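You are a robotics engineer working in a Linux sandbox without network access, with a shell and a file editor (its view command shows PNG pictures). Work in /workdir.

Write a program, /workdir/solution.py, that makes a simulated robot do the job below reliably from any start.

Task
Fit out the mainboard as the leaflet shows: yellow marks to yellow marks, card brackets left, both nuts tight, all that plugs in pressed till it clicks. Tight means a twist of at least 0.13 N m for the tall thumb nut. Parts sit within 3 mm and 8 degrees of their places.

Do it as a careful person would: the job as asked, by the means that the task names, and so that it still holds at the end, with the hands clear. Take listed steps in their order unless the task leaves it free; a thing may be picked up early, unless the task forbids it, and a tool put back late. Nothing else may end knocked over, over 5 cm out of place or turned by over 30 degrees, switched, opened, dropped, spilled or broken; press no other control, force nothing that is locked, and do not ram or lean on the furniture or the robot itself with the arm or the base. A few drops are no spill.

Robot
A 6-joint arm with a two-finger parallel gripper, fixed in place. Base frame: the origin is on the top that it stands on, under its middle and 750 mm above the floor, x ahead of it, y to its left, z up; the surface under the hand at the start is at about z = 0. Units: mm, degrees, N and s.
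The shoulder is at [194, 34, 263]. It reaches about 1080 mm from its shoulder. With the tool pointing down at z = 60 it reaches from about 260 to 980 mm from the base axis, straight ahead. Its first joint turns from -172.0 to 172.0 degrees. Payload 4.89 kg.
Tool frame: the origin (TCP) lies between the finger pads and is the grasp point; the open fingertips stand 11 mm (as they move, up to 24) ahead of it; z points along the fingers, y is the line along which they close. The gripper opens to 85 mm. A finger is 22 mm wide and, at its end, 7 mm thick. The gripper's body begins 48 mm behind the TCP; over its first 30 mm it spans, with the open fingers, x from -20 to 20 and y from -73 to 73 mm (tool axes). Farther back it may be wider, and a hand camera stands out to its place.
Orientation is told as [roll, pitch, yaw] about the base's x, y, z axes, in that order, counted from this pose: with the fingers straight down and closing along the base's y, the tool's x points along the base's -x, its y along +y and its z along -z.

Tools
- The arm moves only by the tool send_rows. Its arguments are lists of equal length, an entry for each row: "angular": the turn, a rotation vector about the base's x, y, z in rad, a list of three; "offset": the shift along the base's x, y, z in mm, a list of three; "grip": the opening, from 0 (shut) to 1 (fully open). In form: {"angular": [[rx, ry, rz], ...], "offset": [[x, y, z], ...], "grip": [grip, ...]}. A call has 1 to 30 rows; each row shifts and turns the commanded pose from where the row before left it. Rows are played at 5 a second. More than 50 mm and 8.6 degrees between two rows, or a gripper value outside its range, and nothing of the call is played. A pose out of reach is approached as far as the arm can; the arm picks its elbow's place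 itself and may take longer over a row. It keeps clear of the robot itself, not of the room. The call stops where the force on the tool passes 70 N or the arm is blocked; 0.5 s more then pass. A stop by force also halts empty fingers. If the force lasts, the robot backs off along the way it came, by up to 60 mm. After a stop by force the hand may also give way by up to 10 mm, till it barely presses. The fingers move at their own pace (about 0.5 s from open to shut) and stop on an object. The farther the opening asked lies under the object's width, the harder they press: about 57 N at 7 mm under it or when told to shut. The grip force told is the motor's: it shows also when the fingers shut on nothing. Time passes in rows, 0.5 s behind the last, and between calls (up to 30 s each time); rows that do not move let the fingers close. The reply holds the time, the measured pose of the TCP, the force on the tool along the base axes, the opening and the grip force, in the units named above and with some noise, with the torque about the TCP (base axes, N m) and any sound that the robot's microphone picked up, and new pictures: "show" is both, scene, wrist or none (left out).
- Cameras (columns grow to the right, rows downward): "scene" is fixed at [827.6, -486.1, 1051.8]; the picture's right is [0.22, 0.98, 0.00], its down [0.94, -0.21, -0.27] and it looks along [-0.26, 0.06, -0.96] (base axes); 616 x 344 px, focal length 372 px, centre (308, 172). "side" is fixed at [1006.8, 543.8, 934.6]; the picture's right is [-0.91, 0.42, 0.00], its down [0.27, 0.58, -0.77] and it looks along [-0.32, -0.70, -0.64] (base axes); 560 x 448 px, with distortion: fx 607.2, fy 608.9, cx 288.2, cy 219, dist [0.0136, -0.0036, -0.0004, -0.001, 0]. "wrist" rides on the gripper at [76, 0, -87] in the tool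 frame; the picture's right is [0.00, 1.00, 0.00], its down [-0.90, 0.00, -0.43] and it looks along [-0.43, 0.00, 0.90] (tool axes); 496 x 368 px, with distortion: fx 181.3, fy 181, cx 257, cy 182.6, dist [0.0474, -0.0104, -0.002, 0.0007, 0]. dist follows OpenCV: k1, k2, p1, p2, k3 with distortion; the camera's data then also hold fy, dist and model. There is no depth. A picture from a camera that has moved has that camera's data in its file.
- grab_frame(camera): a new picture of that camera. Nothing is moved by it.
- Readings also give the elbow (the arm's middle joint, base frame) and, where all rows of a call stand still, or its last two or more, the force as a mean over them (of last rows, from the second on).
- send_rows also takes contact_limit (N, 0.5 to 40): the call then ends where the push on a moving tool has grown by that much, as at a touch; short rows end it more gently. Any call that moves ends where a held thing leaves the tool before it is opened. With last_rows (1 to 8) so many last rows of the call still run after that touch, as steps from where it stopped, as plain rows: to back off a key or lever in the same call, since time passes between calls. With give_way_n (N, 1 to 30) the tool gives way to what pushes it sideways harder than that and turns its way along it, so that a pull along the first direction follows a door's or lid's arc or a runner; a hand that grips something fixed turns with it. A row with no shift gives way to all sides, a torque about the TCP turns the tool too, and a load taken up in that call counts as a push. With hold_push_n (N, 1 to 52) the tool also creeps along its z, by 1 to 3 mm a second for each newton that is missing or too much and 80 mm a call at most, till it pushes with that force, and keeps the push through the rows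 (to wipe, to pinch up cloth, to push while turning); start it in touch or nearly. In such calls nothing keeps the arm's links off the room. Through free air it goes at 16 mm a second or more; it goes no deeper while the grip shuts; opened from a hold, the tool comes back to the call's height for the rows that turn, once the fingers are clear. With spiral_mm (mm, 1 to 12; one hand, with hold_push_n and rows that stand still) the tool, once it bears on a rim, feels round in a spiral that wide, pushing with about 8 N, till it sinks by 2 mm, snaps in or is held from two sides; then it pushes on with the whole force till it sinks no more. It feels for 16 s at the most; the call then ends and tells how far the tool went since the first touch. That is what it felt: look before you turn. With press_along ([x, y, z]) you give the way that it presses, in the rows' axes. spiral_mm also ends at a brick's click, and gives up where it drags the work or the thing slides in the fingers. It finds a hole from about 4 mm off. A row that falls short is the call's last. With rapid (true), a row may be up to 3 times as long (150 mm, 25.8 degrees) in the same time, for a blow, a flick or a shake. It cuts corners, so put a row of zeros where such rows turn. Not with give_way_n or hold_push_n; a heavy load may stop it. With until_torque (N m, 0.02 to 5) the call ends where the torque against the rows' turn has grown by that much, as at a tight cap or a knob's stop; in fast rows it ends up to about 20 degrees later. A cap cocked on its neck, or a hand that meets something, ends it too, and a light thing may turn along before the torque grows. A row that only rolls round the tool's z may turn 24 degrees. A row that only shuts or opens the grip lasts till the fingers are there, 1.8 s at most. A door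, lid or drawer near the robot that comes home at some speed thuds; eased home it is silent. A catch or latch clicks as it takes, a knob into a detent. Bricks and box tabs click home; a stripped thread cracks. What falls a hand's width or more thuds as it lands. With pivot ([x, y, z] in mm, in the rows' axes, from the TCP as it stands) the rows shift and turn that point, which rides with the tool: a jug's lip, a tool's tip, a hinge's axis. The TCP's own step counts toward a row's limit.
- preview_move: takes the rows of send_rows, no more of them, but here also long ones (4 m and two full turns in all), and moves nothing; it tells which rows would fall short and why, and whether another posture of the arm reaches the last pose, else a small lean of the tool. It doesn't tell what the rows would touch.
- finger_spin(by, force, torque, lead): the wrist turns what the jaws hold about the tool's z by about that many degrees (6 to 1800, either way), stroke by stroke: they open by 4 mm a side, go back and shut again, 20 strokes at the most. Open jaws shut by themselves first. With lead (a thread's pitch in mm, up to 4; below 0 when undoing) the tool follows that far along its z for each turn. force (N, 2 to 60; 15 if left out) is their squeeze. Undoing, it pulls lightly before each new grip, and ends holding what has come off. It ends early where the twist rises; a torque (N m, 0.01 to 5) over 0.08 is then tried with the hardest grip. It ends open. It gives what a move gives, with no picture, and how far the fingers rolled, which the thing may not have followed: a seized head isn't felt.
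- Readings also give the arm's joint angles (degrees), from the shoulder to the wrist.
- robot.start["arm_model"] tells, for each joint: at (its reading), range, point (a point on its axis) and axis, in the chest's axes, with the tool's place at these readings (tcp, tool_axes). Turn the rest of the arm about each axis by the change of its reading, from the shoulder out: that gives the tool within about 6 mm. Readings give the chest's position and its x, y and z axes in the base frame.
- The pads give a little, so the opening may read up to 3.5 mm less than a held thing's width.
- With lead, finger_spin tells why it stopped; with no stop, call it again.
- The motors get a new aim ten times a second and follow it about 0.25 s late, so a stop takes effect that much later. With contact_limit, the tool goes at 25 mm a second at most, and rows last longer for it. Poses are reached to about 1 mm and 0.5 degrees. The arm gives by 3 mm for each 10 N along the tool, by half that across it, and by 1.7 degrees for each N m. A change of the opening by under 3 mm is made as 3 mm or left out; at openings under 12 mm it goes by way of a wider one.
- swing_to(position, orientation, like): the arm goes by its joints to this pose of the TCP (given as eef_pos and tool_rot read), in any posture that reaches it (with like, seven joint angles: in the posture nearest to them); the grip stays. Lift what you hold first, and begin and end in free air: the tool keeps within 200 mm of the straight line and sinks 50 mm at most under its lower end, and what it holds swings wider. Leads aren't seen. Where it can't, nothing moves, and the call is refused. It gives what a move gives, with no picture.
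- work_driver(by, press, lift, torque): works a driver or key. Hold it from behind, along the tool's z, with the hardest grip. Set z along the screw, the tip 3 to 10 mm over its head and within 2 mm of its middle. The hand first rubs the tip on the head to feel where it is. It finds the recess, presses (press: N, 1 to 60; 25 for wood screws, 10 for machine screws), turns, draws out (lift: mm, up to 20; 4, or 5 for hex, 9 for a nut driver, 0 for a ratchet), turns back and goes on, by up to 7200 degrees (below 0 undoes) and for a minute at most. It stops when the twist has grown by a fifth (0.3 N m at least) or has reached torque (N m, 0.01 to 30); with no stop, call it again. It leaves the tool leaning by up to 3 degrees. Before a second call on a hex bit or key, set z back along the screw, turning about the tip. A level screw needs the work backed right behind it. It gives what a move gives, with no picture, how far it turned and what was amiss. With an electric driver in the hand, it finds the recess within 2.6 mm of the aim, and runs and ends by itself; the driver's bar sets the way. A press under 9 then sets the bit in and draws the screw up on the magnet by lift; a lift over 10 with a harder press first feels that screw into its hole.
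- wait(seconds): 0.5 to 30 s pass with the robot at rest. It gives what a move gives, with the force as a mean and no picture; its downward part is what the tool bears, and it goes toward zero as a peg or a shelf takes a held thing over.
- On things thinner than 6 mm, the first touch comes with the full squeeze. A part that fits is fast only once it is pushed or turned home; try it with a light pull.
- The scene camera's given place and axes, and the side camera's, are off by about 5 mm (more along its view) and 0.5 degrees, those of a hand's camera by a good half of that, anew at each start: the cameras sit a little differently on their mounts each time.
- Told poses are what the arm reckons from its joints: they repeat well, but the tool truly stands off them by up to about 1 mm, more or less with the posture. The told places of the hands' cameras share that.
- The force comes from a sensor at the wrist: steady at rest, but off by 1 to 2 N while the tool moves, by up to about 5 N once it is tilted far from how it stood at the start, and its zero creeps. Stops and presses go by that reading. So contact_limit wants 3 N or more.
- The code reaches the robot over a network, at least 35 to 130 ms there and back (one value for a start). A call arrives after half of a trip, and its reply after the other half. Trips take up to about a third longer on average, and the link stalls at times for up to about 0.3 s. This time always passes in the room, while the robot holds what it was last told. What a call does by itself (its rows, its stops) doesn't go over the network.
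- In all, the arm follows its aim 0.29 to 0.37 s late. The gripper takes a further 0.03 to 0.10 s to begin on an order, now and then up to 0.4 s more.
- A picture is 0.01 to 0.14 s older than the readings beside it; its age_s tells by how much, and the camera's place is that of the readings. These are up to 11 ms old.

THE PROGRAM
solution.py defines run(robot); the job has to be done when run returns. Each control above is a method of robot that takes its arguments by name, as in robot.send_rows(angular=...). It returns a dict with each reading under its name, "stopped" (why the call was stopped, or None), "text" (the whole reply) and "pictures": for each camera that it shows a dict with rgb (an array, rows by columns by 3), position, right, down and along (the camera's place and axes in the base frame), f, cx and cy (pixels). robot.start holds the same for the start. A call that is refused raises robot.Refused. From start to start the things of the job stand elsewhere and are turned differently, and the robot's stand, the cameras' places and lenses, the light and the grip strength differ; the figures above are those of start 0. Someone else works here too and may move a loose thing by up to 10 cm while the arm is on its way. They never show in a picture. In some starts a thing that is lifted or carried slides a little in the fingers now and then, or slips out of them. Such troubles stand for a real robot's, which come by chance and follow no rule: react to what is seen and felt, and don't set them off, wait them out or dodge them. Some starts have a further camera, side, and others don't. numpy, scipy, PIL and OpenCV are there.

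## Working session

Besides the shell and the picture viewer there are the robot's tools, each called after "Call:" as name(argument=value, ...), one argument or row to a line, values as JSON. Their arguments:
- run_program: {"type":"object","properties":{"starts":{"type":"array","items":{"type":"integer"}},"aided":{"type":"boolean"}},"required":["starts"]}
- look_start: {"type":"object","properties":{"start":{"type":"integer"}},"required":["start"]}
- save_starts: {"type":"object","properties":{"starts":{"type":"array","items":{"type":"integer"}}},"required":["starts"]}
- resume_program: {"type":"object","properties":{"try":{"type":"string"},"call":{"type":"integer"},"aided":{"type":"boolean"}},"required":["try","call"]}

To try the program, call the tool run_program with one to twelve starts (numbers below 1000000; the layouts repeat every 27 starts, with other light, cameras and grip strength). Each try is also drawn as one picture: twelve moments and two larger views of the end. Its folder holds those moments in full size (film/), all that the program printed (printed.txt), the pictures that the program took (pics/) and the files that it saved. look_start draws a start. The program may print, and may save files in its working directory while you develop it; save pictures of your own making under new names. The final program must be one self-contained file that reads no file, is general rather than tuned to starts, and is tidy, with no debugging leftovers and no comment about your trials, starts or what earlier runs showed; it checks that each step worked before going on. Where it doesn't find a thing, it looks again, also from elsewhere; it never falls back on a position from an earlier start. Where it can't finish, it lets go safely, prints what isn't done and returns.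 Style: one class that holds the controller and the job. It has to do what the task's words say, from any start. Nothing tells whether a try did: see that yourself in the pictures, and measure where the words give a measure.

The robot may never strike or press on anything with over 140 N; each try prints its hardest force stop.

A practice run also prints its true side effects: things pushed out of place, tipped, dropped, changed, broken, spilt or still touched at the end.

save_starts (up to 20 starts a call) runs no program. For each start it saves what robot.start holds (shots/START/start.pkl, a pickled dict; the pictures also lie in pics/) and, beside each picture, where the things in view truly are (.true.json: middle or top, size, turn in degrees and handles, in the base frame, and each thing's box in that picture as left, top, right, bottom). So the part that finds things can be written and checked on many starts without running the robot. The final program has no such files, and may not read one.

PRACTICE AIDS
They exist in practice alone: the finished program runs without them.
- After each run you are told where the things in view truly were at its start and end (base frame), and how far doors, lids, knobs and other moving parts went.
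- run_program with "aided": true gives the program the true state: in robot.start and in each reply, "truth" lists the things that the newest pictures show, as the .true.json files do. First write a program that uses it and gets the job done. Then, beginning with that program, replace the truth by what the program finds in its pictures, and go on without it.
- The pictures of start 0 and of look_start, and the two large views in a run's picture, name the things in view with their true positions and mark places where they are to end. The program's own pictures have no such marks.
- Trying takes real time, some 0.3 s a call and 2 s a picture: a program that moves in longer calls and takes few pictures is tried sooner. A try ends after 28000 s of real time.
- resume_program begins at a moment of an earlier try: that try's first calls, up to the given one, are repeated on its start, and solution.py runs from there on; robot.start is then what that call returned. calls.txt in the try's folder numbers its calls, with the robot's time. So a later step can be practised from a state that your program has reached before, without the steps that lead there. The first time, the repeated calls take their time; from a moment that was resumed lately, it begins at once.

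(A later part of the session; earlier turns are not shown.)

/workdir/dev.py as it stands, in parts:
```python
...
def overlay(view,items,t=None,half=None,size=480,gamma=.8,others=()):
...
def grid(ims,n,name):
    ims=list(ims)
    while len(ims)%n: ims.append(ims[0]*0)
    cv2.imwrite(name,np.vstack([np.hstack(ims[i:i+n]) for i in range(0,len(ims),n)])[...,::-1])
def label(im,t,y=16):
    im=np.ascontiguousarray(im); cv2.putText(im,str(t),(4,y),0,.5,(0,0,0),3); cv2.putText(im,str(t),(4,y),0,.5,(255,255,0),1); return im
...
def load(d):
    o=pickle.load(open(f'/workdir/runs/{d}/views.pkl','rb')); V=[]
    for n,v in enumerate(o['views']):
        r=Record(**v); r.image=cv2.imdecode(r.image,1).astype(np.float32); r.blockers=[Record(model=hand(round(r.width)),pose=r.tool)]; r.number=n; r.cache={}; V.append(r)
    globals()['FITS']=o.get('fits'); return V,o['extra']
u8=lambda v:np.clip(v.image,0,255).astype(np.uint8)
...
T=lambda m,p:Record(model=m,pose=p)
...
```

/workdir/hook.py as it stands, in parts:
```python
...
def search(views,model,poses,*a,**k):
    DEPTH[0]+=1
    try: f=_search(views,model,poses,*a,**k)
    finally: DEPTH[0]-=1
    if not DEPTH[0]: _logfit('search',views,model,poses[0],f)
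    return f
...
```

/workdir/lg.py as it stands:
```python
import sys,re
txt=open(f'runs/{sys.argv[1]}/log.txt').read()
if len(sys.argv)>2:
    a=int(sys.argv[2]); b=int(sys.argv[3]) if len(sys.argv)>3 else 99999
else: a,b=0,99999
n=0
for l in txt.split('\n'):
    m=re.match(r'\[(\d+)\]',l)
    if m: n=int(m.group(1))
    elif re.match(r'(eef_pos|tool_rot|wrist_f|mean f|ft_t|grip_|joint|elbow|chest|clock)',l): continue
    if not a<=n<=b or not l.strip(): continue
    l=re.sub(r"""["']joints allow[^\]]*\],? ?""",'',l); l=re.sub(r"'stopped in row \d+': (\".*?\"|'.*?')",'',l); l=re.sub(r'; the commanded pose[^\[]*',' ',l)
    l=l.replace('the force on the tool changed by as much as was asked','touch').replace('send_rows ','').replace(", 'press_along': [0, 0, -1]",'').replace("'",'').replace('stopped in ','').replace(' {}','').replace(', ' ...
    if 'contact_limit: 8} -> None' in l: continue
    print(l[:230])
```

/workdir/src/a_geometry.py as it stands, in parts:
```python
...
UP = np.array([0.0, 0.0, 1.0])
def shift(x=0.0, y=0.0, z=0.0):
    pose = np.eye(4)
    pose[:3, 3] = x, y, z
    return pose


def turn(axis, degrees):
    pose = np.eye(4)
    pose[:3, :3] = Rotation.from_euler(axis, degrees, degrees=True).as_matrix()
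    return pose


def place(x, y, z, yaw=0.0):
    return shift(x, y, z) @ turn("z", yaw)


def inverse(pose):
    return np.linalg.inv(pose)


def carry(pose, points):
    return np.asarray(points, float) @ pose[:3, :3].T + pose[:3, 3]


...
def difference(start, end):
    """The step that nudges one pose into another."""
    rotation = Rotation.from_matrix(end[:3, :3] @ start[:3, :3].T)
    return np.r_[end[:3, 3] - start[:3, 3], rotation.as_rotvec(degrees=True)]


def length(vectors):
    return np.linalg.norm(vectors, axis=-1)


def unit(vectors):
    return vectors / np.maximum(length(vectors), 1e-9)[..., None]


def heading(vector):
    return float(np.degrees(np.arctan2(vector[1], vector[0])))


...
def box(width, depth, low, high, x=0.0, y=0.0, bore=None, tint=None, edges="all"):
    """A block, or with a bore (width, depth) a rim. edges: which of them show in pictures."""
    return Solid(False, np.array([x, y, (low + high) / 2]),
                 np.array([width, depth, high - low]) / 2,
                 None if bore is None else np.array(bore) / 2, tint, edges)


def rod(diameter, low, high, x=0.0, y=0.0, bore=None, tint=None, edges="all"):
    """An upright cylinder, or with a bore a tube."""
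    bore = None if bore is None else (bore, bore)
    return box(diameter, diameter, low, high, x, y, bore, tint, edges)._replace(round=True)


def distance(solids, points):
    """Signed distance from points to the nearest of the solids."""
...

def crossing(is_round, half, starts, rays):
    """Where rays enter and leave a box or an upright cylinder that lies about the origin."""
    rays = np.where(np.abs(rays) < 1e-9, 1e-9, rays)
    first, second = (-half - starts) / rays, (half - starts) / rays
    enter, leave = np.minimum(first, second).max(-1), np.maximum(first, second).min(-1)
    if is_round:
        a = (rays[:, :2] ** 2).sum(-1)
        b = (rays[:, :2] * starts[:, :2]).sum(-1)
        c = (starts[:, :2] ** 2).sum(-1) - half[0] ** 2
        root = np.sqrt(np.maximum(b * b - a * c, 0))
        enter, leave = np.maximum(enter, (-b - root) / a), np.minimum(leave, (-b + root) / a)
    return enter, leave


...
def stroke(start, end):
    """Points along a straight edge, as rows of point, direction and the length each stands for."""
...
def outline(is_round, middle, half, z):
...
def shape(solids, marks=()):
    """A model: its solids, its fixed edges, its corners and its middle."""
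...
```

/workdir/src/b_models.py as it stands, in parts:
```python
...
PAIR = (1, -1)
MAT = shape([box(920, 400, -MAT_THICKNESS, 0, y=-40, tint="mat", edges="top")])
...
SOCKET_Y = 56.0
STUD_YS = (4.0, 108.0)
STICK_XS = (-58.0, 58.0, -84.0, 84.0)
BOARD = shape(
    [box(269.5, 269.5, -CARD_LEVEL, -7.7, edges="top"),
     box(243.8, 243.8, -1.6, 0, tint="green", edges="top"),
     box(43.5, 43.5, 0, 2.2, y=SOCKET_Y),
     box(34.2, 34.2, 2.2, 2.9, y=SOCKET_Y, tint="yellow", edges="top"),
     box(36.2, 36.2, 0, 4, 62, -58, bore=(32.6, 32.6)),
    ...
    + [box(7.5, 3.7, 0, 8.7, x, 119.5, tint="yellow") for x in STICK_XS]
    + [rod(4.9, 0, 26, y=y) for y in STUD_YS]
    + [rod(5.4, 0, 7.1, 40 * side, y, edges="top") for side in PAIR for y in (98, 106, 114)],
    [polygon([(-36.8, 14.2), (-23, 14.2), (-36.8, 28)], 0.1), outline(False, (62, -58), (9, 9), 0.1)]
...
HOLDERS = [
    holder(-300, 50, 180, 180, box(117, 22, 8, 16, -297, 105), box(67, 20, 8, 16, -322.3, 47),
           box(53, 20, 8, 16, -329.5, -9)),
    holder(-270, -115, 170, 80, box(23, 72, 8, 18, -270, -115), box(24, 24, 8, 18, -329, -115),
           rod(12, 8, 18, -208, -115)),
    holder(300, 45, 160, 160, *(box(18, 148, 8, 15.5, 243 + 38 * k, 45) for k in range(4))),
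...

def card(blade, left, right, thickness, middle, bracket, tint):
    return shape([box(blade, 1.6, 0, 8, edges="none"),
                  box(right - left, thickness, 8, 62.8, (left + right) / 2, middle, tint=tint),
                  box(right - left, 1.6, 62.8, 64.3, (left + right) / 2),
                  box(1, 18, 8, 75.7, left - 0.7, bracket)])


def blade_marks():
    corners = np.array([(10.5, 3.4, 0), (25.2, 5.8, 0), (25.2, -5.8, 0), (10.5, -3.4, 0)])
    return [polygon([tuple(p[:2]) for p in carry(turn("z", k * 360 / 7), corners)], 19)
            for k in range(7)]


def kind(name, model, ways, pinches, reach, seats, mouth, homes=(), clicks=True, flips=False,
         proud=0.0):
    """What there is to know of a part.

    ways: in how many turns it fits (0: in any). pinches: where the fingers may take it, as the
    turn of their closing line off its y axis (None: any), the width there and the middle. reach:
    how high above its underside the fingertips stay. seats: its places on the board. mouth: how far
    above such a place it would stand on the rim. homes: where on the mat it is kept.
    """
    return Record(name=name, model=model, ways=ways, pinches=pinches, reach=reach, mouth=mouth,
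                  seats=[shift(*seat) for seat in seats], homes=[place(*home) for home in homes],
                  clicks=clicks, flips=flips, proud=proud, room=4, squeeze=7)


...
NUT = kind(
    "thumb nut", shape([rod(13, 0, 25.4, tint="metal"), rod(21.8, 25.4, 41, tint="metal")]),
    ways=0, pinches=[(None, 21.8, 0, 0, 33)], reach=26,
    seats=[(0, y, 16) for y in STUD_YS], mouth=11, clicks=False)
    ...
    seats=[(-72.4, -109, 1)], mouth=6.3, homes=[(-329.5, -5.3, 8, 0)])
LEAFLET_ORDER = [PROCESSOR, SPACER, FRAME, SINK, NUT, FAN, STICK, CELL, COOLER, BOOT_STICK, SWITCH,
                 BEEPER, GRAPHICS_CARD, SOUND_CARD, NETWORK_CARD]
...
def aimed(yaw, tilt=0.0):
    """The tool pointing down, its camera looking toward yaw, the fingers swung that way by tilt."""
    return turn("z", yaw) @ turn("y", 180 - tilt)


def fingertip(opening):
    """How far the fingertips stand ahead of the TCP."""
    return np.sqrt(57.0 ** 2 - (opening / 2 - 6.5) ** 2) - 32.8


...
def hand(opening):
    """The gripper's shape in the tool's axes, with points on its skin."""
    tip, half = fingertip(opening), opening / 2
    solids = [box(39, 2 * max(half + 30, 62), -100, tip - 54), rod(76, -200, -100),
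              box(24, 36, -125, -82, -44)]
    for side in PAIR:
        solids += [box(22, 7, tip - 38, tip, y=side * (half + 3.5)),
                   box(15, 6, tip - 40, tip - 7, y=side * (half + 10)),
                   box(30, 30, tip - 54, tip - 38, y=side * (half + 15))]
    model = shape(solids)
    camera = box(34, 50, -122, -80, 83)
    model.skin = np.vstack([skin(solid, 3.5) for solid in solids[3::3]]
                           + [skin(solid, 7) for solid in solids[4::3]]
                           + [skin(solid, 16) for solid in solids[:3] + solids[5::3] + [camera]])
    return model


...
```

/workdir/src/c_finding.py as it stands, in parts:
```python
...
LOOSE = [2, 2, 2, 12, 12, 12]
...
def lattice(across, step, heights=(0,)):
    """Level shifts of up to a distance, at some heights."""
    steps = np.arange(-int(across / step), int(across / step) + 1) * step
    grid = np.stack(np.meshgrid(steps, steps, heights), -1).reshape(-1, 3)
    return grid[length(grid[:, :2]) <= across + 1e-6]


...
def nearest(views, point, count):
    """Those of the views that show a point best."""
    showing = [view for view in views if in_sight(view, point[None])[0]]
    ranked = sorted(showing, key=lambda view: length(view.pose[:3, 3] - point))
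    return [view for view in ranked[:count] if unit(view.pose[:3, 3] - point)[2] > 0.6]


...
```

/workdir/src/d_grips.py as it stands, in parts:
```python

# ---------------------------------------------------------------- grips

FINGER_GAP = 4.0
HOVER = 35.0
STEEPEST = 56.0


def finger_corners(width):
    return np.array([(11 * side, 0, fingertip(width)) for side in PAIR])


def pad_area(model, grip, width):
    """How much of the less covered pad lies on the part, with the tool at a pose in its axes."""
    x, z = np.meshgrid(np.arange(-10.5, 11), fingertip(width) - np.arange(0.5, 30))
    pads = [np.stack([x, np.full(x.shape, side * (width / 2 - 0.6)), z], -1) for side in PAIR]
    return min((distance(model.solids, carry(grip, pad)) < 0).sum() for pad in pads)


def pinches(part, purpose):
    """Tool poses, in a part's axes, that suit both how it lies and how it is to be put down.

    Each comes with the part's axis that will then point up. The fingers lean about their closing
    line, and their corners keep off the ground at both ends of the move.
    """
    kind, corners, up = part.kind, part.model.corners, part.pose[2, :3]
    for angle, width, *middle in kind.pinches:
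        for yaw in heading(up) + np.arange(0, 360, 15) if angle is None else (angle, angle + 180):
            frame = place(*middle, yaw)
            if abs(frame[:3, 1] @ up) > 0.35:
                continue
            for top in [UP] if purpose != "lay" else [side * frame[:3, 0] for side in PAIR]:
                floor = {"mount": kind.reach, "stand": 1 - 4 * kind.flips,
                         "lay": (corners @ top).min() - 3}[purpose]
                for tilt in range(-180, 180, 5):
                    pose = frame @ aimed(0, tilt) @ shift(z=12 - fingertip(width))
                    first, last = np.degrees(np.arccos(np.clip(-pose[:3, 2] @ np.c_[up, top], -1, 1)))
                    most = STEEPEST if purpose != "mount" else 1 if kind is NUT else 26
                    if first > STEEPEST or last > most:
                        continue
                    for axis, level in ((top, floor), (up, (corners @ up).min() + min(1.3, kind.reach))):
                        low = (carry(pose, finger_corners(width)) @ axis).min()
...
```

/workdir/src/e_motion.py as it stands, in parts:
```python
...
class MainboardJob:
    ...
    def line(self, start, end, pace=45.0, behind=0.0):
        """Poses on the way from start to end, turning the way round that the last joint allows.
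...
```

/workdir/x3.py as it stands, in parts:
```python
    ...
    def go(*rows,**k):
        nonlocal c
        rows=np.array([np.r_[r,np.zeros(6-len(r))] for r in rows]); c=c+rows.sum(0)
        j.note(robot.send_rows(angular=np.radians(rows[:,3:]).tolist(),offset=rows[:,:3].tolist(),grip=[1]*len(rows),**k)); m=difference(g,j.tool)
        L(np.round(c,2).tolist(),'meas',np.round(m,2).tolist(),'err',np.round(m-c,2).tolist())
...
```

```bash
cd /workdir && python lg.py 010_start6 0 70 | cut -c1-170 | grep -A3 -B1 "thumb" | head -40; cat > /tmp/a.py <<'E'
from dev import *
import dev
V,_=load('010_start6'); F=dev.FITS
M=V[-1].mat
vs=V[5:20]
for v in vs: v.pose=v.told@inverse(V[-1].told)@V[-1].pose
ims=[]
for v in vs[:9]: ims.append(label(u8(v),v.number))
grid(ims,3,'v/a.png')
E
python /tmp/a.py
```

```text
[44]   search 15 network card v [18,19,14] score 0.69 seen 1276 merit 0.67 e0.33 c0.64 [1.63,0.35,0.41,0.28,2.5,0.28] lean 2.5
[44]   search 16 thumb nut v [6,9,7] score 0.56 seen 400 merit 0.47 e0.13 c0.48 [-6.75,-0.19,-15.63,35.49,83.75,-36.14] lean 89.0
[44]   search 17 thumb nut v [9,12,8] score 0.69 seen 368 merit 0.60 e0.17 c0.68 [-4.92,5.18,-10.22,40.96,82.24,-41.56] lean 89.2
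[44]   search 18 thumb nut v [9,12,6] score 0.54 seen 254 merit 0.48 e0.20 c0.44 [-10.29,3.37,-15.79,3.85,92.03,-3.85] lean 92.1
[44]   search 19 thumb nut v [8,7,13] score 0.36 seen 525 merit 0.33 e0.10 c0.40 [0.39,4.19,-6.42,-0.01,-178.73,-3.07] lean 177.7
[44]   search 20 thumb nut v [12,9,13] score 0.34 seen 323 merit 0.31 e0.10 c0.35 [0.84,-1.34,-5.58,0.01,179.91,2.5] lean 178.4
[44]   search 21 thumb nut v [8,13,7] score 0.34 seen 405 merit 0.32 e0.12 c0.39 [1.09,-5.78,-4.0,-0.03,177.62,3.44] lean 176.8
[44]   search 22 thumb nut v [15,16,12] score 0.56 seen 173 merit 0.45 e0.13 c0.44 [12.11,-4.47,4.59,-80.75,87.02,57.88] lean 110.5
[44]   search 23 thumb nut v [13,14,8] score 0.41 seen 364 merit 0.34 e0.14 c0.27 [-11.75,-1.42,-9.74,80.12,87.49,-55.4] lean 111.0
[44]   search 24 thumb nut v [12,15,16] score 0.54 seen 131 merit 0.52 e0.23 c0.55 [13.55,1.08,-9.41,62.44,76.29,-59.42] lean 92.6
[44]   search 25 thumb nut v [12,15,16] score 0.53 seen 98 merit 0.50 e0.19 c0.55 [13.55,-5.32,-9.9,-64.54,81.38,55.48] lean 98.1
[44]   search 26 thumb nut v [16,15,11] score 0.47 seen 149 merit 0.45 e0.13 c0.61 [-9.36,-4.44,-12.4,-85.74,22.18,128.69] lean 67.4
[44]   search 27 thumb nut v [18,19,15] score 0.42 seen 166 merit 0.34 e0.11 c0.32 [10.76,0.95,-0.07,81.2,60.58,-81.21] lean 89.9
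[44]   search 28 thumb nut v [12,15,13] score 0.44 seen 456 merit 0.35 e0.11 c0.27 [-9.54,-8.62,-16.11,122.8,0.81,-131.0] lean 86.3
[44]   search 29 thumb nut v [13,8,14] score 0.45 seen 492 merit 0.40 e0.13 c0.45 [-10.25,-10.32,-14.93,124.78,4.54,-125.4] lean 89.7
[44]   search 30 thumb nut v [15,16,14] score 0.43 seen 405 merit 0.34 e0.09 c0.31 [-8.27,10.04,7.51,4.07,-0.2,0.02] lean 4.1
[44]   search 31 thumb nut v [12,15,16] score 0.39 seen 380 merit 0.37 e0.12 c0.47 [1.96,12.63,-1.09,-73.63,62.67,77.41] lean 87.1
[44] > inspect thumb nut at [ 210.2 -127.1   10.3] lean 89
[50]   search 32 thumb nut v [20,21,22] score 0.68 seen 702 merit 0.62 e0.22 c0.68 [0.13,-0.17,-0.13,0.25,0.26,0.78] lean 89.6
[50] > inspect thumb nut at [ 99.7 113.2  28.3] lean 90
[56]   search 33 thumb nut v [23,24,25] score 0.29 seen 612 merit 0.28 e0.08 c0.36 [2.35,-0.18,-2.23,0.14,-2.0,-1.49] lean 91.7
[56]   search 34 thumb nut v [23,24,25] score 0.39 seen 623 merit 0.34 e0.11 c0.36 [2.69,-9.04,-9.29,128.93,1.29,-124.38] lean 92.1
[56]   search 35 chipset cooler v [6,9,7] score 0.79 seen 1255 merit 0.62 e0.21 c0.48 [-0.61,-0.38,-0.17,-13.65,6.17,47.71] lean 14.6
[56] > inspect chipset cooler at [464.6 -58.9   7.9] lean 15
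[62]   search 36 chipset cooler v [26,27,28] score 0.81 seen 2146 merit 0.70 e0.34 c0.49 [-0.05,-0.06,0.27,-0.32,-0.07,0.01] lean 14.9
```

View /workdir/v/a.png

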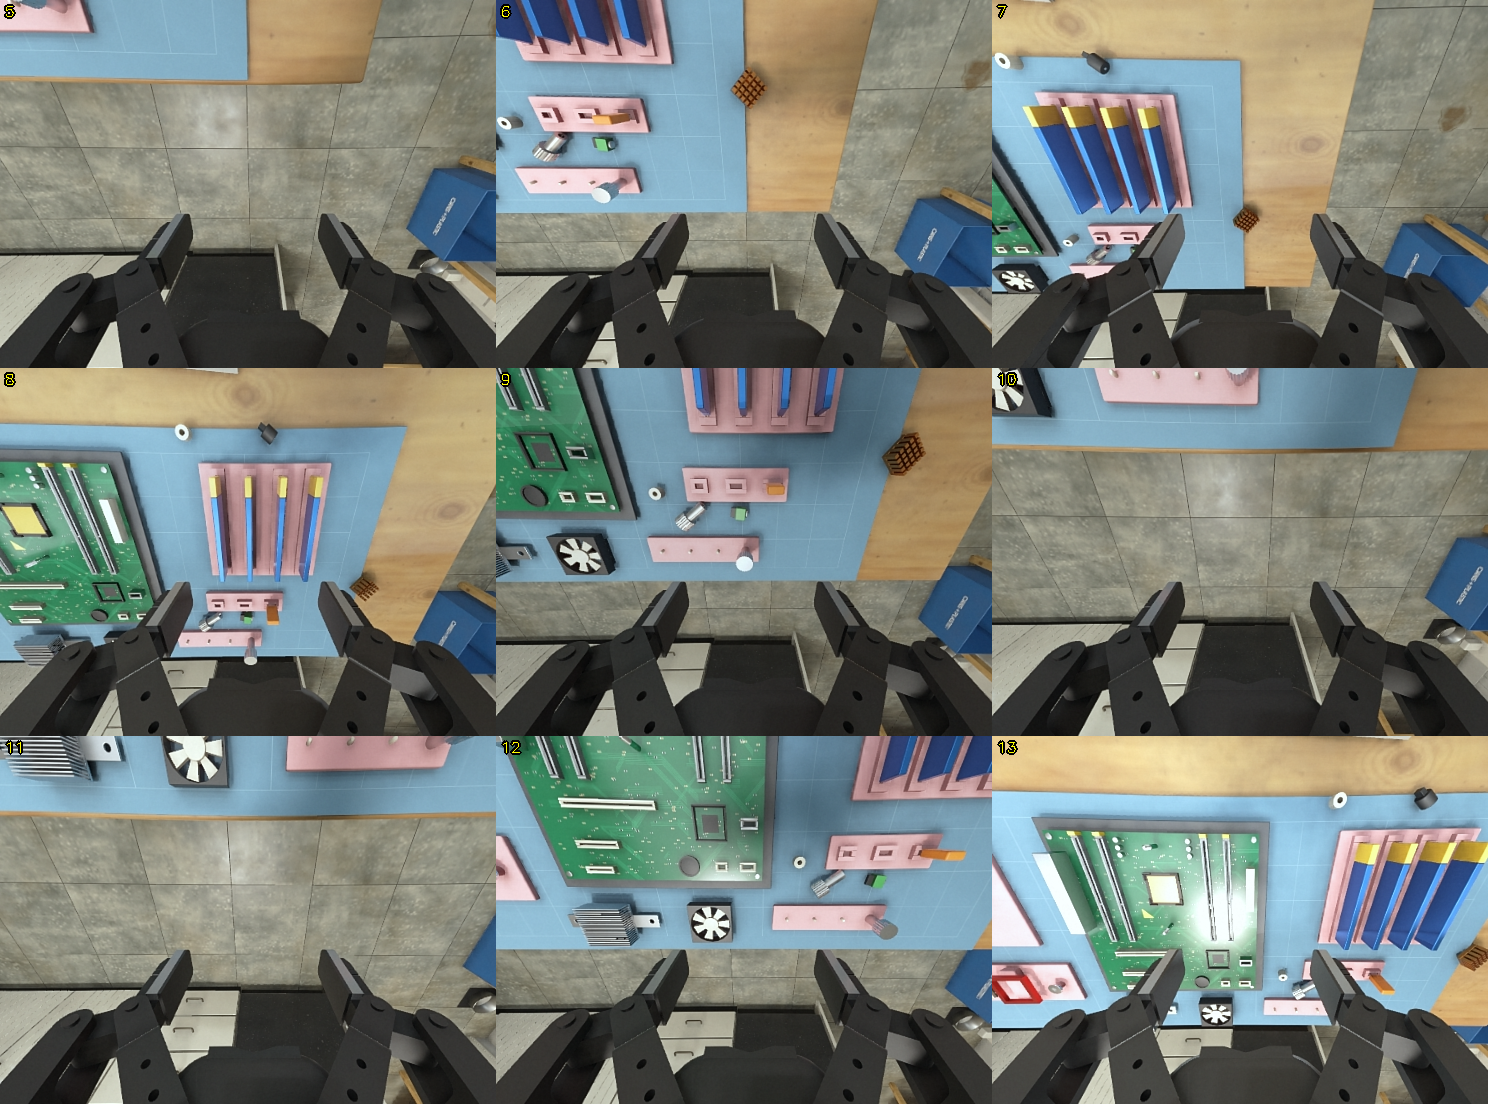

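```bash
cd /workdir && cat > /tmp/a.py <<'E'
from dev import *
import dev
V,_=load('010_start6'); F=dev.FITS
M=V[-1].mat; B=V[-1].board
vs=V[5:20]
for v in vs: v.pose=v.told@inverse(V[-1].told)@V[-1].pose
others=[T(m,M) for m in [MAT]+HOLDERS]+[T(BOARD,B)]
for i in (16,17,18): print(carry(inverse(M)@F[i]['pose'],NUT.model.middle).round(1), carry(inverse(M),F[i]['start'][:3,3]).round(1))
P=M@shift(280,-180,8); near=nearest(vs,P[:3,3],3)
f=search(near,NUT.model,[P],lattice(4,1),LOOSE,others); print(f.merit,f.score,f.edges,f.colours,dd if 0 else difference(P,f.pose).round(1),[v.number for v in near])
grid([overlay(v,[(NUT.model,f.pose)],size=400) for v in near]+[overlay(v,[(NUT.model,F[16]['pose'])],size=400) for v in near],3,'v/a.png')
E
python /tmp/a.py
```

```text
[464.8 -52.7   4.9] [ 4.65e+02 -5.95e+01  1.00e-01]
[ 210.2 -127.1   10.3] [ 205. -132.    0.]
[ 275.9 -111.7    4.8] [ 2.725e+02 -1.220e+02  1.000e-01]
0.631502466472349 0.8019854278497545 0.35779447840269674 0.40125205539362413 [ 0.5  0.2 -0.3  0.4 -0.6  0. ] [10, 9, 11]
```

```bash
cd /workdir && grep -A14 "finger_spin" runs/010_start0/log.txt | grep -v "^\(eef\|tool_rot\|joint\|elbow\|chest\|clock\|grip\)" | cut -c1-330 | head -24; python lg.py 010_start0 107 560 | grep -E "=====|contact True|contact False|spiral height|push [0-9]+ height|snap" | sed 's/{hold_push_n: \([0-9]*\)}.*heard/\1 heard/' | cut -c1-75 | sed 's/^\[[0-9]*\] *//' | tr '\n' '|' | sed 's/\[[^]]*\]//g; s/  */ /g'
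```

```text
[246] finger_spin {'by': 1080, 'force': 15, 'torque': 0.2, 'lead': 1.0} -> None [492.8, -402.7, 91.7] F [0.6, 0.3, 0.1] T [-0.03, 0.1, 0.0] w 31.7 0.1 {'mean force': [0.61, 0.25, 0.05], 'fingers rolled': 1070.0, 'strokes': 7}
[246]    spin height 3.02 clock: 552.3
wrist_force: [0.6, 0.3, 0.1]
mean force: [0.61, 0.25, 0.05]
ft_torque: [-0.03, 0.1, 0.0]
fingers rolled: 1070.0
strokes: 7
[247] finger_spin {'by': 1080, 'force': 15, 'torque': 0.2, 'lead': 1.0} -> the twist at the wrist rose to the torque asked for [492.6, -401.9, 90.1] F [1.2, -0.3, -0.7] T [0.05, 0.17, -0.01] w 31.7 0.0 {'mean force': [1.28, -0.37, -0.64], 'fingers rolled': 408.0, 'strokes': 5}
[247]    spin height 1.42 clock: 596.6
wrist_force: [1.2, -0.3, -0.7]
mean force: [1.28, -0.37, -0.64]
ft_torque: [0.05, 0.17, -0.01]
fingers rolled: 408.0
strokes: 5
===== spacer|contact True height 0.22 |push 10 height 0.22 |===== spacer|contact True height 15.95 |push 10 height 15.95 |===== socket frame|contact True height 9.18 |spiral height 5.18 clock: 368.|push 10 height 4.78 |===== heat sink|contact True height 5.47 |push 10 height 5.27 |===== thumb nut|contact True height 5.12 |===== thumb nut|===== fan|contact True height 10.06 |spiral height 9.46 clock: 663.0|push 10 height 9.26 |push 20 height 7.76 |push 35 height 4.06 |push 50 height -2.04 |===== memory stick|===== memory stick|===== memory stick|contact True height 6.14 |spiral height 4.24 clock: 736.|push 10 height 3.84 |push 20 height 1.84 |35 heard: snap}|push 35 height -1.76 |push 50 height -1.86 |===== memory stick|contact True height 3.22 |push 10 height 1.32 |20 heard: snap}|push 20 height -1.98 |push 35 height -2.08 |push 50 height -2.18 |===== coin cell|contact True height 1.84 |===== chipset cooler|===== boot stick|contact True height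 8.09 |spiral height 0.49 clock: 938.0|10 heard: snap}|push 10 height -2.01 |push 20 height -2.41 |push 35 height -2.51 |push 50 height -6.51 |===== power switch|===== beeper|
```

```bash
cd /workdir && python - <<'E'
import re
p='src/b_models.py'; s=open(p).read()
s=s.replace('''    + [rod(4.9, 0, 26, y=y) for y in STUD_YS]
''','''    + [box(*size, 0, 5.1, i * x, SOCKET_Y + j * y, edges="none") for i in PAIR for j in PAIR
       for *size, x, y in ((9.6, 2.6, 16.8, 20.3), (2.6, 9.6, 20.3, 16.8))]
    + [rod(4.9, 0, 26, y=y) for y in STUD_YS]
''')
s=s.replace('''box(117, 22, 8, 16, -297, 105), box(67, 20, 8, 16, -322.3, 47),
           box(53, 20, 8, 16, -329.5, -9)),''','''box(116, 30, 8, 15.7, -297.2, 105), box(66, 30, 8, 15.7, -322.2, 50),
           box(52, 30, 8, 15.7, -329.2, -5)),''')
a=s.index('def card('); b=s.index('def blade_marks')
s=s[:a]+s[b:]
a=s.index('def kind('); b=s.index('LEAFLET_ORDER =')
s=s[:a]+'''def kind(name, model, ways, pinches, reach, seats, mouth, inside, homes=(), **traits):
    """What there is to know of a part.

    ways: in how many turns it fits (0: in any). pinches: where the fingers may take it, as the axis
    that they close along (None: any level one), the width there and the middle. reach: how high
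    above its underside the fingertips stay. seats: its places on the board. mouth: how far above
    such a place it would stand on the rim. inside: under what height it has gone in. homes: where
    on the mat it is kept.

    Traits. clicks: it has to be pressed home. flips: either side may be up. bladed: it stands in
    its holder only. proud: how far above its seat it may be let go. gap: the room that the fingers
    need beside it. play: how far off its turn may be judged.
    """
    traits = dict(clicks=True, flips=False, bladed=False, proud=0.0, gap=0.8, play=0.0) | traits
    return Record(name=name, model=model, ways=ways, pinches=pinches, reach=reach, mouth=mouth,
                  inside=inside, seats=[shift(*seat) for seat in seats],
                  homes=[place(*home) for home in homes], **traits)


def card(name, blade, right, thickness, tint, slot_y, home_y):
    left, middle = -33.05 - blade / 2, 3.85 - thickness / 2
    model = shape([box(blade, 1.6, 0, 8, tint="yellow"),
                   box(right - left, thickness, 8, 63.1, (left + right) / 2, middle, tint=tint),
                   box(right - left - 1.4, 1.6, 63.1, 66.4, (left + right - 1.4) / 2),
                   box(1, 18, 8, 75.9, left - 0.7, -4)])
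    pinches = [("y", thickness, x, middle, 50) for x in (0, right / 2)]
    pinches += [("z", 66.4, x, 0, 33.2) for x in (0, blade / 2 - 12, 12 - blade / 2)]
    pinches += [("z", 58.4, x, 0, 37.2) for x in (blade / 2 + 14, -blade / 2 - 14)]
    return kind(name, model, 1, pinches, reach=40, seats=[(blade / 2 - 84.9, slot_y, 1)], mouth=6.3,
                inside=4, homes=[(blade / 2 - 341.7, home_y, 8, 0)], bladed=True)


PROCESSOR = kind(
    "processor",
    shape([box(37.5, 37.5, 0, 1.6), box(35.3, 35.3, 1.6, 4.2, tint="metal"),
           box(6, 6, 4.2, 4.25, -13.6, -13.6, tint="yellow", edges="none")],
          [stroke((-17.4, -2.6, 4.3), (-2.6, -17.4, 4.3))]),
    ways=1, pinches=[("x", 37.5, 0, 0, 1), ("y", 37.5, 0, 0, 1)], reach=-1.5,
    seats=[(0, SOCKET_Y, 2.9)], mouth=2.2, inside=1.5, homes=[(-329, -115, 18, 90)],
    clicks=False, proud=1.3, gap=-0.1)
SPACER = kind(
    "spacer", shape([rod(14, 0, 13, bore=5.7, tint="white")]),
    ways=0, pinches=[(None, 14, 0, 0, 6.5)], reach=3,
    seats=[(0, y, 0) for y in STUD_YS], mouth=26.5, inside=1.5,
    homes=[(x, -180, 8, 0) for x in (160, 200)], clicks=False, flips=True)
FRAME = kind(
    "socket frame", shape([box(56.4, 56.4, 0, 6.5, bore=(44.4, 44.4), tint="red")]),
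    ways=4, pinches=[("x", 56.4, 0, 0, 3), ("y", 56.4, 0, 0, 3)], reach=1.5,
    seats=[(0, SOCKET_Y, 0)], mouth=7.1, inside=1.4, homes=[(-270, -115, 18, 0)],
    clicks=False, flips=True)
SINK = kind(
    "heat sink",
    shape([box(56, 56, 9.6, 32, tint="metal"), box(20, 124, 6, 8.8, tint="metal"),
           box(34, 34, 0, 6, edges="none")],
          [outline(True, (0, 52 * side), (3.5,), 8.9) for side in PAIR]),
    ways=2, pinches=[("x", 56, 0, 0, 21)], reach=15,
    seats=[(0, SOCKET_Y, 7.1)], mouth=13.5, inside=1.5, homes=[(-90, -185, 0, 90)], clicks=False)
NUT = kind(
    "thumb nut", shape([rod(13, 0, 25.4, tint="metal"), rod(21.8, 25.4, 41, tint="metal")]),
    ways=0, pinches=[(None, 21.8, 0, 0, 33)], reach=26,
    seats=[(0, y, 16) for y in STUD_YS], mouth=10.5, inside=8,
    homes=[(x, -180, 8, 0) for x in (240, 280)], clicks=False)
FAN = kind(
    "fan",
    shape([box(60, 60, 5.8, 20, tint="dark"), rod(21, 20, 20.05, tint="white", edges="none")]
          + [box(2, 44, 0, 5.8, 29.2 * side) for side in PAIR],
          [outline(True, (0, 0), (27.8,), 20.1)] + blade_marks()),
    ways=2, pinches=[("x", 60, 0, 0, 13), ("y", 60, 0, 0, 13)], reach=7,
    seats=[(0, SOCKET_Y, 33.3)], mouth=5.8, inside=3.8, homes=[(50, -185, 0, 0)])
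STICK = kind(
    "memory stick",
    shape([box(1.4, 133, 0, 7, edges="none"), box(6.8, 113, 7, 35.5, y=-10, tint="blue"),
           box(6.8, 20, 7, 35.5, y=56.5, tint="yellow")]),
    ways=1, pinches=[("x", 6.8, 0, y, 22) for y in (0, 35, -35)]
    + [("z", 35.5, 0, y, 17.75) for y in (0, 25, -25, 50, -50)], reach=20,
    seats=[(x, 48, 1) for x in STICK_XS], mouth=6, inside=4.5,
    homes=[(243 + 38 * k, 45, 8, 0) for k in range(4)], bladed=True)
CELL = kind(
    "coin cell", shape([rod(20, 0, 3.2, tint="metal")]),
    ways=0, pinches=[(None, 20, 0, 0, 1.6)], reach=1.0,
    seats=[(32, -104, 2)], mouth=2.3, inside=3, homes=[(-208, -115, 18, 0)], proud=1.9, gap=0.3)
COOLER = kind(
    "chipset cooler",
    shape([box(30, 30, 0, 16, tint="copper")],
          [outline(False, (6.49 * i, 6.49 * j), (2.08, 2.08), 16.1)
           for i in range(-2, 3) for j in range(-2, 3)]),
    ways=4, pinches=[("x", 30, 0, 0, 8), ("y", 30, 0, 0, 8)], reach=6,
    seats=[(62, -58, 0)], mouth=4, inside=2.8)
BOOT_STICK = kind(
    "boot stick", shape([box(12, 4.5, 0, 12), box(18, 9, 12, 44, tint="orange")]),
    ways=2, pinches=[("y", 9, 0, 0, 30), ("x", 18, 0, 0, 30)], reach=24,
    seats=[(106, -58, 1)], mouth=8.5, inside=6, homes=[(315, -90, 8, 0)], bladed=True)
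SWITCH = kind(
    "power switch",
    shape([box(13, 4.8, 0, 7, tint="dark"), box(16, 14, 7, 20, tint="green"), rod(9, 20, 21.6)]),
    ways=2, pinches=[("y", 14, 0, 0, 13.5), ("x", 16, 0, 0, 13.5)], reach=9,
    seats=[(104, -104, 0.5)], mouth=5.5, inside=3.6, homes=[(270, -90, 8, 0)])
BEEPER = kind(
    "beeper", shape([box(8, 4.8, 0, 7.3, tint="dark"), rod(15, 7.3, 20.7, tint="dark")]),
    ways=2, pinches=[(None, 15, 0, 0, 14)], reach=9,
    seats=[(72, -104, 0.5)], mouth=5.5, inside=3.6, homes=[(225, -90, 8, 0)], play=9.0)
GRAPHICS_CARD = card("graphics card", 89, 71.95, 14.7, "dark", -42, 105)
SOUND_CARD = card("sound card", 39, 71.95, 8.7, "red", -81, 50)
NETWORK_CARD = card("network card", 25, 38.95, 8.7, "teal", -109, -5)
'''+s[b:]
s=s.replace('''    model = shape(solids)
    camera''','''    model = shape(solids)
    camera''')
open(p,'w').write(s)

p='src/a_geometry.py'; s=open(p).read()
s=s.replace('''def crossing(''','''def parting(first, second, pose):
    """The gap between two models, the second at a pose in the first one's axes."""
    return min(distance(first.solids, carry(pose, second.skin)).min(),
               distance(second.solids, carry(inverse(pose), first.skin)).min())


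def crossing(''',1)
open(p,'w').write(s)

open('src/d_grips.py','w').write('''

# ---------------------------------------------------------------- grips

FINGER_GAP = 4.0
HOVER = 35.0
STEEPEST = 56.0
TOPPLE = 15.0


def finger_corners(width):
    return np.array([(11 * side, 0, fingertip(width)) for side in PAIR])


def pad_area(model, grip, width):
    """How much of the less covered pad lies on the part, with the tool at a pose in its axes."""
    x, z = np.meshgrid(np.arange(-10.75, 11, 0.5), fingertip(width) - np.arange(0.25, 24, 0.5))
    pads = [np.stack([x, np.full(x.shape, side * (width / 2 - 0.6)), z], -1) for side in PAIR]
    return min((distance(model.solids, carry(grip, pad)) < 0).sum() for pad in pads) / 4


def pinch_frames(kind, up):
    """Frames on a part whose y axis the fingers may close along, each with the width there."""
    for axis, width, *middle in kind.pinches:
        base = {"x": turn("z", 90), "y": np.eye(4), "z": turn("x", 90), None: turn("z", heading(up))}
        for yaw in range(0, 360, 180 if axis else 15):
            frame = shift(*middle) @ base[axis] @ turn("z", yaw)
            if abs(frame[:3, 1] @ up) < (0.75 if axis else 0.3):
                yield frame, width


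def sides_to_lay(kind, frame, up):
    """The part's axes that may point up once it has been turned over about a closing line.

    A thin part can't stand on its edge: it is left leaning, to fall the right way up.
    """
    sides = [side * frame[:3, axis] for side in PAIR for axis in (0, 2)]
    sides = [side for side in sides if abs(side[2]) < 0.5 and side @ up < 0.8]
    if kind.model.half[2] < 2.5:
        return [unit(side + np.tan(np.radians(TOPPLE)) * UP) for side in sides]
    return sides


def pinches(part, purpose):
    """Tool poses, in a part's axes, that suit both how it lies and how it is to be put down.

    Each comes with the part's axis that will then point up. The fingers lean about their closing
    line, and their corners keep off the ground at both ends of the move.
    """
    kind, corners, up = part.kind, part.model.corners, part.pose[2, :3]
    most = STEEPEST if purpose != "mount" else 1 if kind is NUT else 28
    for frame, width in pinch_frames(kind, up):
        aside = length((frame[:3, 3] - kind.model.middle)[:2]) if kind.bladed else 0
        for top in sides_to_lay(kind, frame, up) if purpose == "lay" else [UP]:
            floor = (corners @ top).min() + (-3 if purpose == "lay" or kind.flips else 1)
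            if purpose == "mount" or (purpose == "stand" and kind.bladed):
                floor = kind.reach
            for tilt in range(-180, 180, 5 if purpose == "mount" else 3):
                pose = frame @ aimed(0, tilt) @ shift(z=12 - fingertip(width))
                first, last = np.degrees(np.arccos(np.clip(-pose[:3, 2] @ np.c_[up, top], -1, 1)))
                if first > STEEPEST or last > most:
                    continue
                for axis, level in ((top, floor), (up, (corners @ up).min() + min(1, kind.reach))):
                    low = (carry(pose, finger_corners(width)) @ axis).min()
                    pose = backed_off(pose, axis, max(level - low, 0))
                cost = (first / 40) ** 2 + (last / 40) ** 2 + last / 6 * (purpose == "mount")
                yield Record(pose=pose, width=width, top=top, merit=-cost - aside / 20)


def backed_off(tool, axis, height):
    """A tool pose raised along an axis, with no shift along its closing line."""
    way = unit(axis - (axis @ tool[:3, 1]) * tool[:3, 1])
    return shift(*way * height / (way @ axis)) @ tool
''')
E
python - <<'E'
import pickle,glob
from dev import *
for f in sorted(glob.glob('tmp/*.pkl')):
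    d=pickle.load(open(f,'rb')); print(f,type(d), (list(d.keys()) if isinstance(d,dict) else len(d)))
    break
E
cat t10.py t11.py
```

```text
tmp/008_start1.pkl <class 'list'> 20
from dev import *
import dev
CAL=pickle.load(open('cal.pkl','rb'))
for d in SURVEYS[int(sys.argv[1]):int(sys.argv[2])]:
    V,x=load(d); mount,B,M=CAL[d]
    j=MainboardJob(Record(start=x['start'])); j.furnish(M); j.look_at=lambda *a:V[0]; j.find_board(); j.board.pose=B; j.furnish(M); V=V[5:]
    for v in V: v.pose=v.told@mount; v.image=np.float32(v.image*j.gain)
    for kind in LEAFLET_ORDER:
        homes = [M @ home for home in kind.homes] or [None] * len(kind.seats)
        j.parts += [Record(kind=kind, model=kind.model, pose=home, seat=None, done=False) for home in homes]
    def insp(p,pose): p.pose=upright(p.kind,pose); return True
    j.inspect=insp; j.take_stock(V)
    pickle.dump([p.pose for p in j.parts],open(f'tmp/{d}.pkl','wb')); print(d,[p.kind.name for p in j.parts if p.pose is None],flush=True)
from dev import *
CAL=pickle.load(open('cal.pkl','rb'))
for d in [SURVEYS[int(k)] for k in sys.argv[1:]]:
    V,x=load(d); mount,B,M=CAL[d]; j=MainboardJob(Record(start=x['start'])); j.board.pose=B; j.furnish(M)
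    for kind in LEAFLET_ORDER: j.parts += [Record(kind=kind, model=kind.model, pose=None, seat=None, done=False) for _ in kind.seats]
    for p,P in zip(j.parts,pickle.load(open(f'tmp/{d}.pkl','rb'))): p.pose=P
    print(d); t0=time.time()
    for p in j.parts:
        if p.pose is None: continue
        o=f'  {p.kind.name[:7]} L{lean(p.pose):.0f}'
        for k in range(4):
            t=time.time(); plan=j.plan_mounting(p); w='M'
            if not plan: plan=j.plan_setting_down(p,'stand'); w='S'
            if not plan: plan=j.plan_setting_down(p,'lay'); w='L'
            if not plan: o+=' NONE'; break
            a,b=p.pose@plan.grip.pose,plan.goal.pose@plan.grip.pose; g=plan.grip
            o+=f' {w}[{180-lean(a):.0f}>{180-lean(b):.0f} r{j.room_for(a,g.width+8,p):.1f},{j.room_for(b,g.width+8,p):.1f} a{pad_area(p.model,g.pose,g.width)} {time.time()-t:.0f}s]'
            j.tool=b; p.pose=plan.goal.pose
            if w=='M': p.seat=plan.goal.seat; break
            p.pose=shift(z=6-carry(p.pose,p.model.corners)[:,2].min())@p.pose
        print(o,end=';')
    print(round(time.time()-t0))
```

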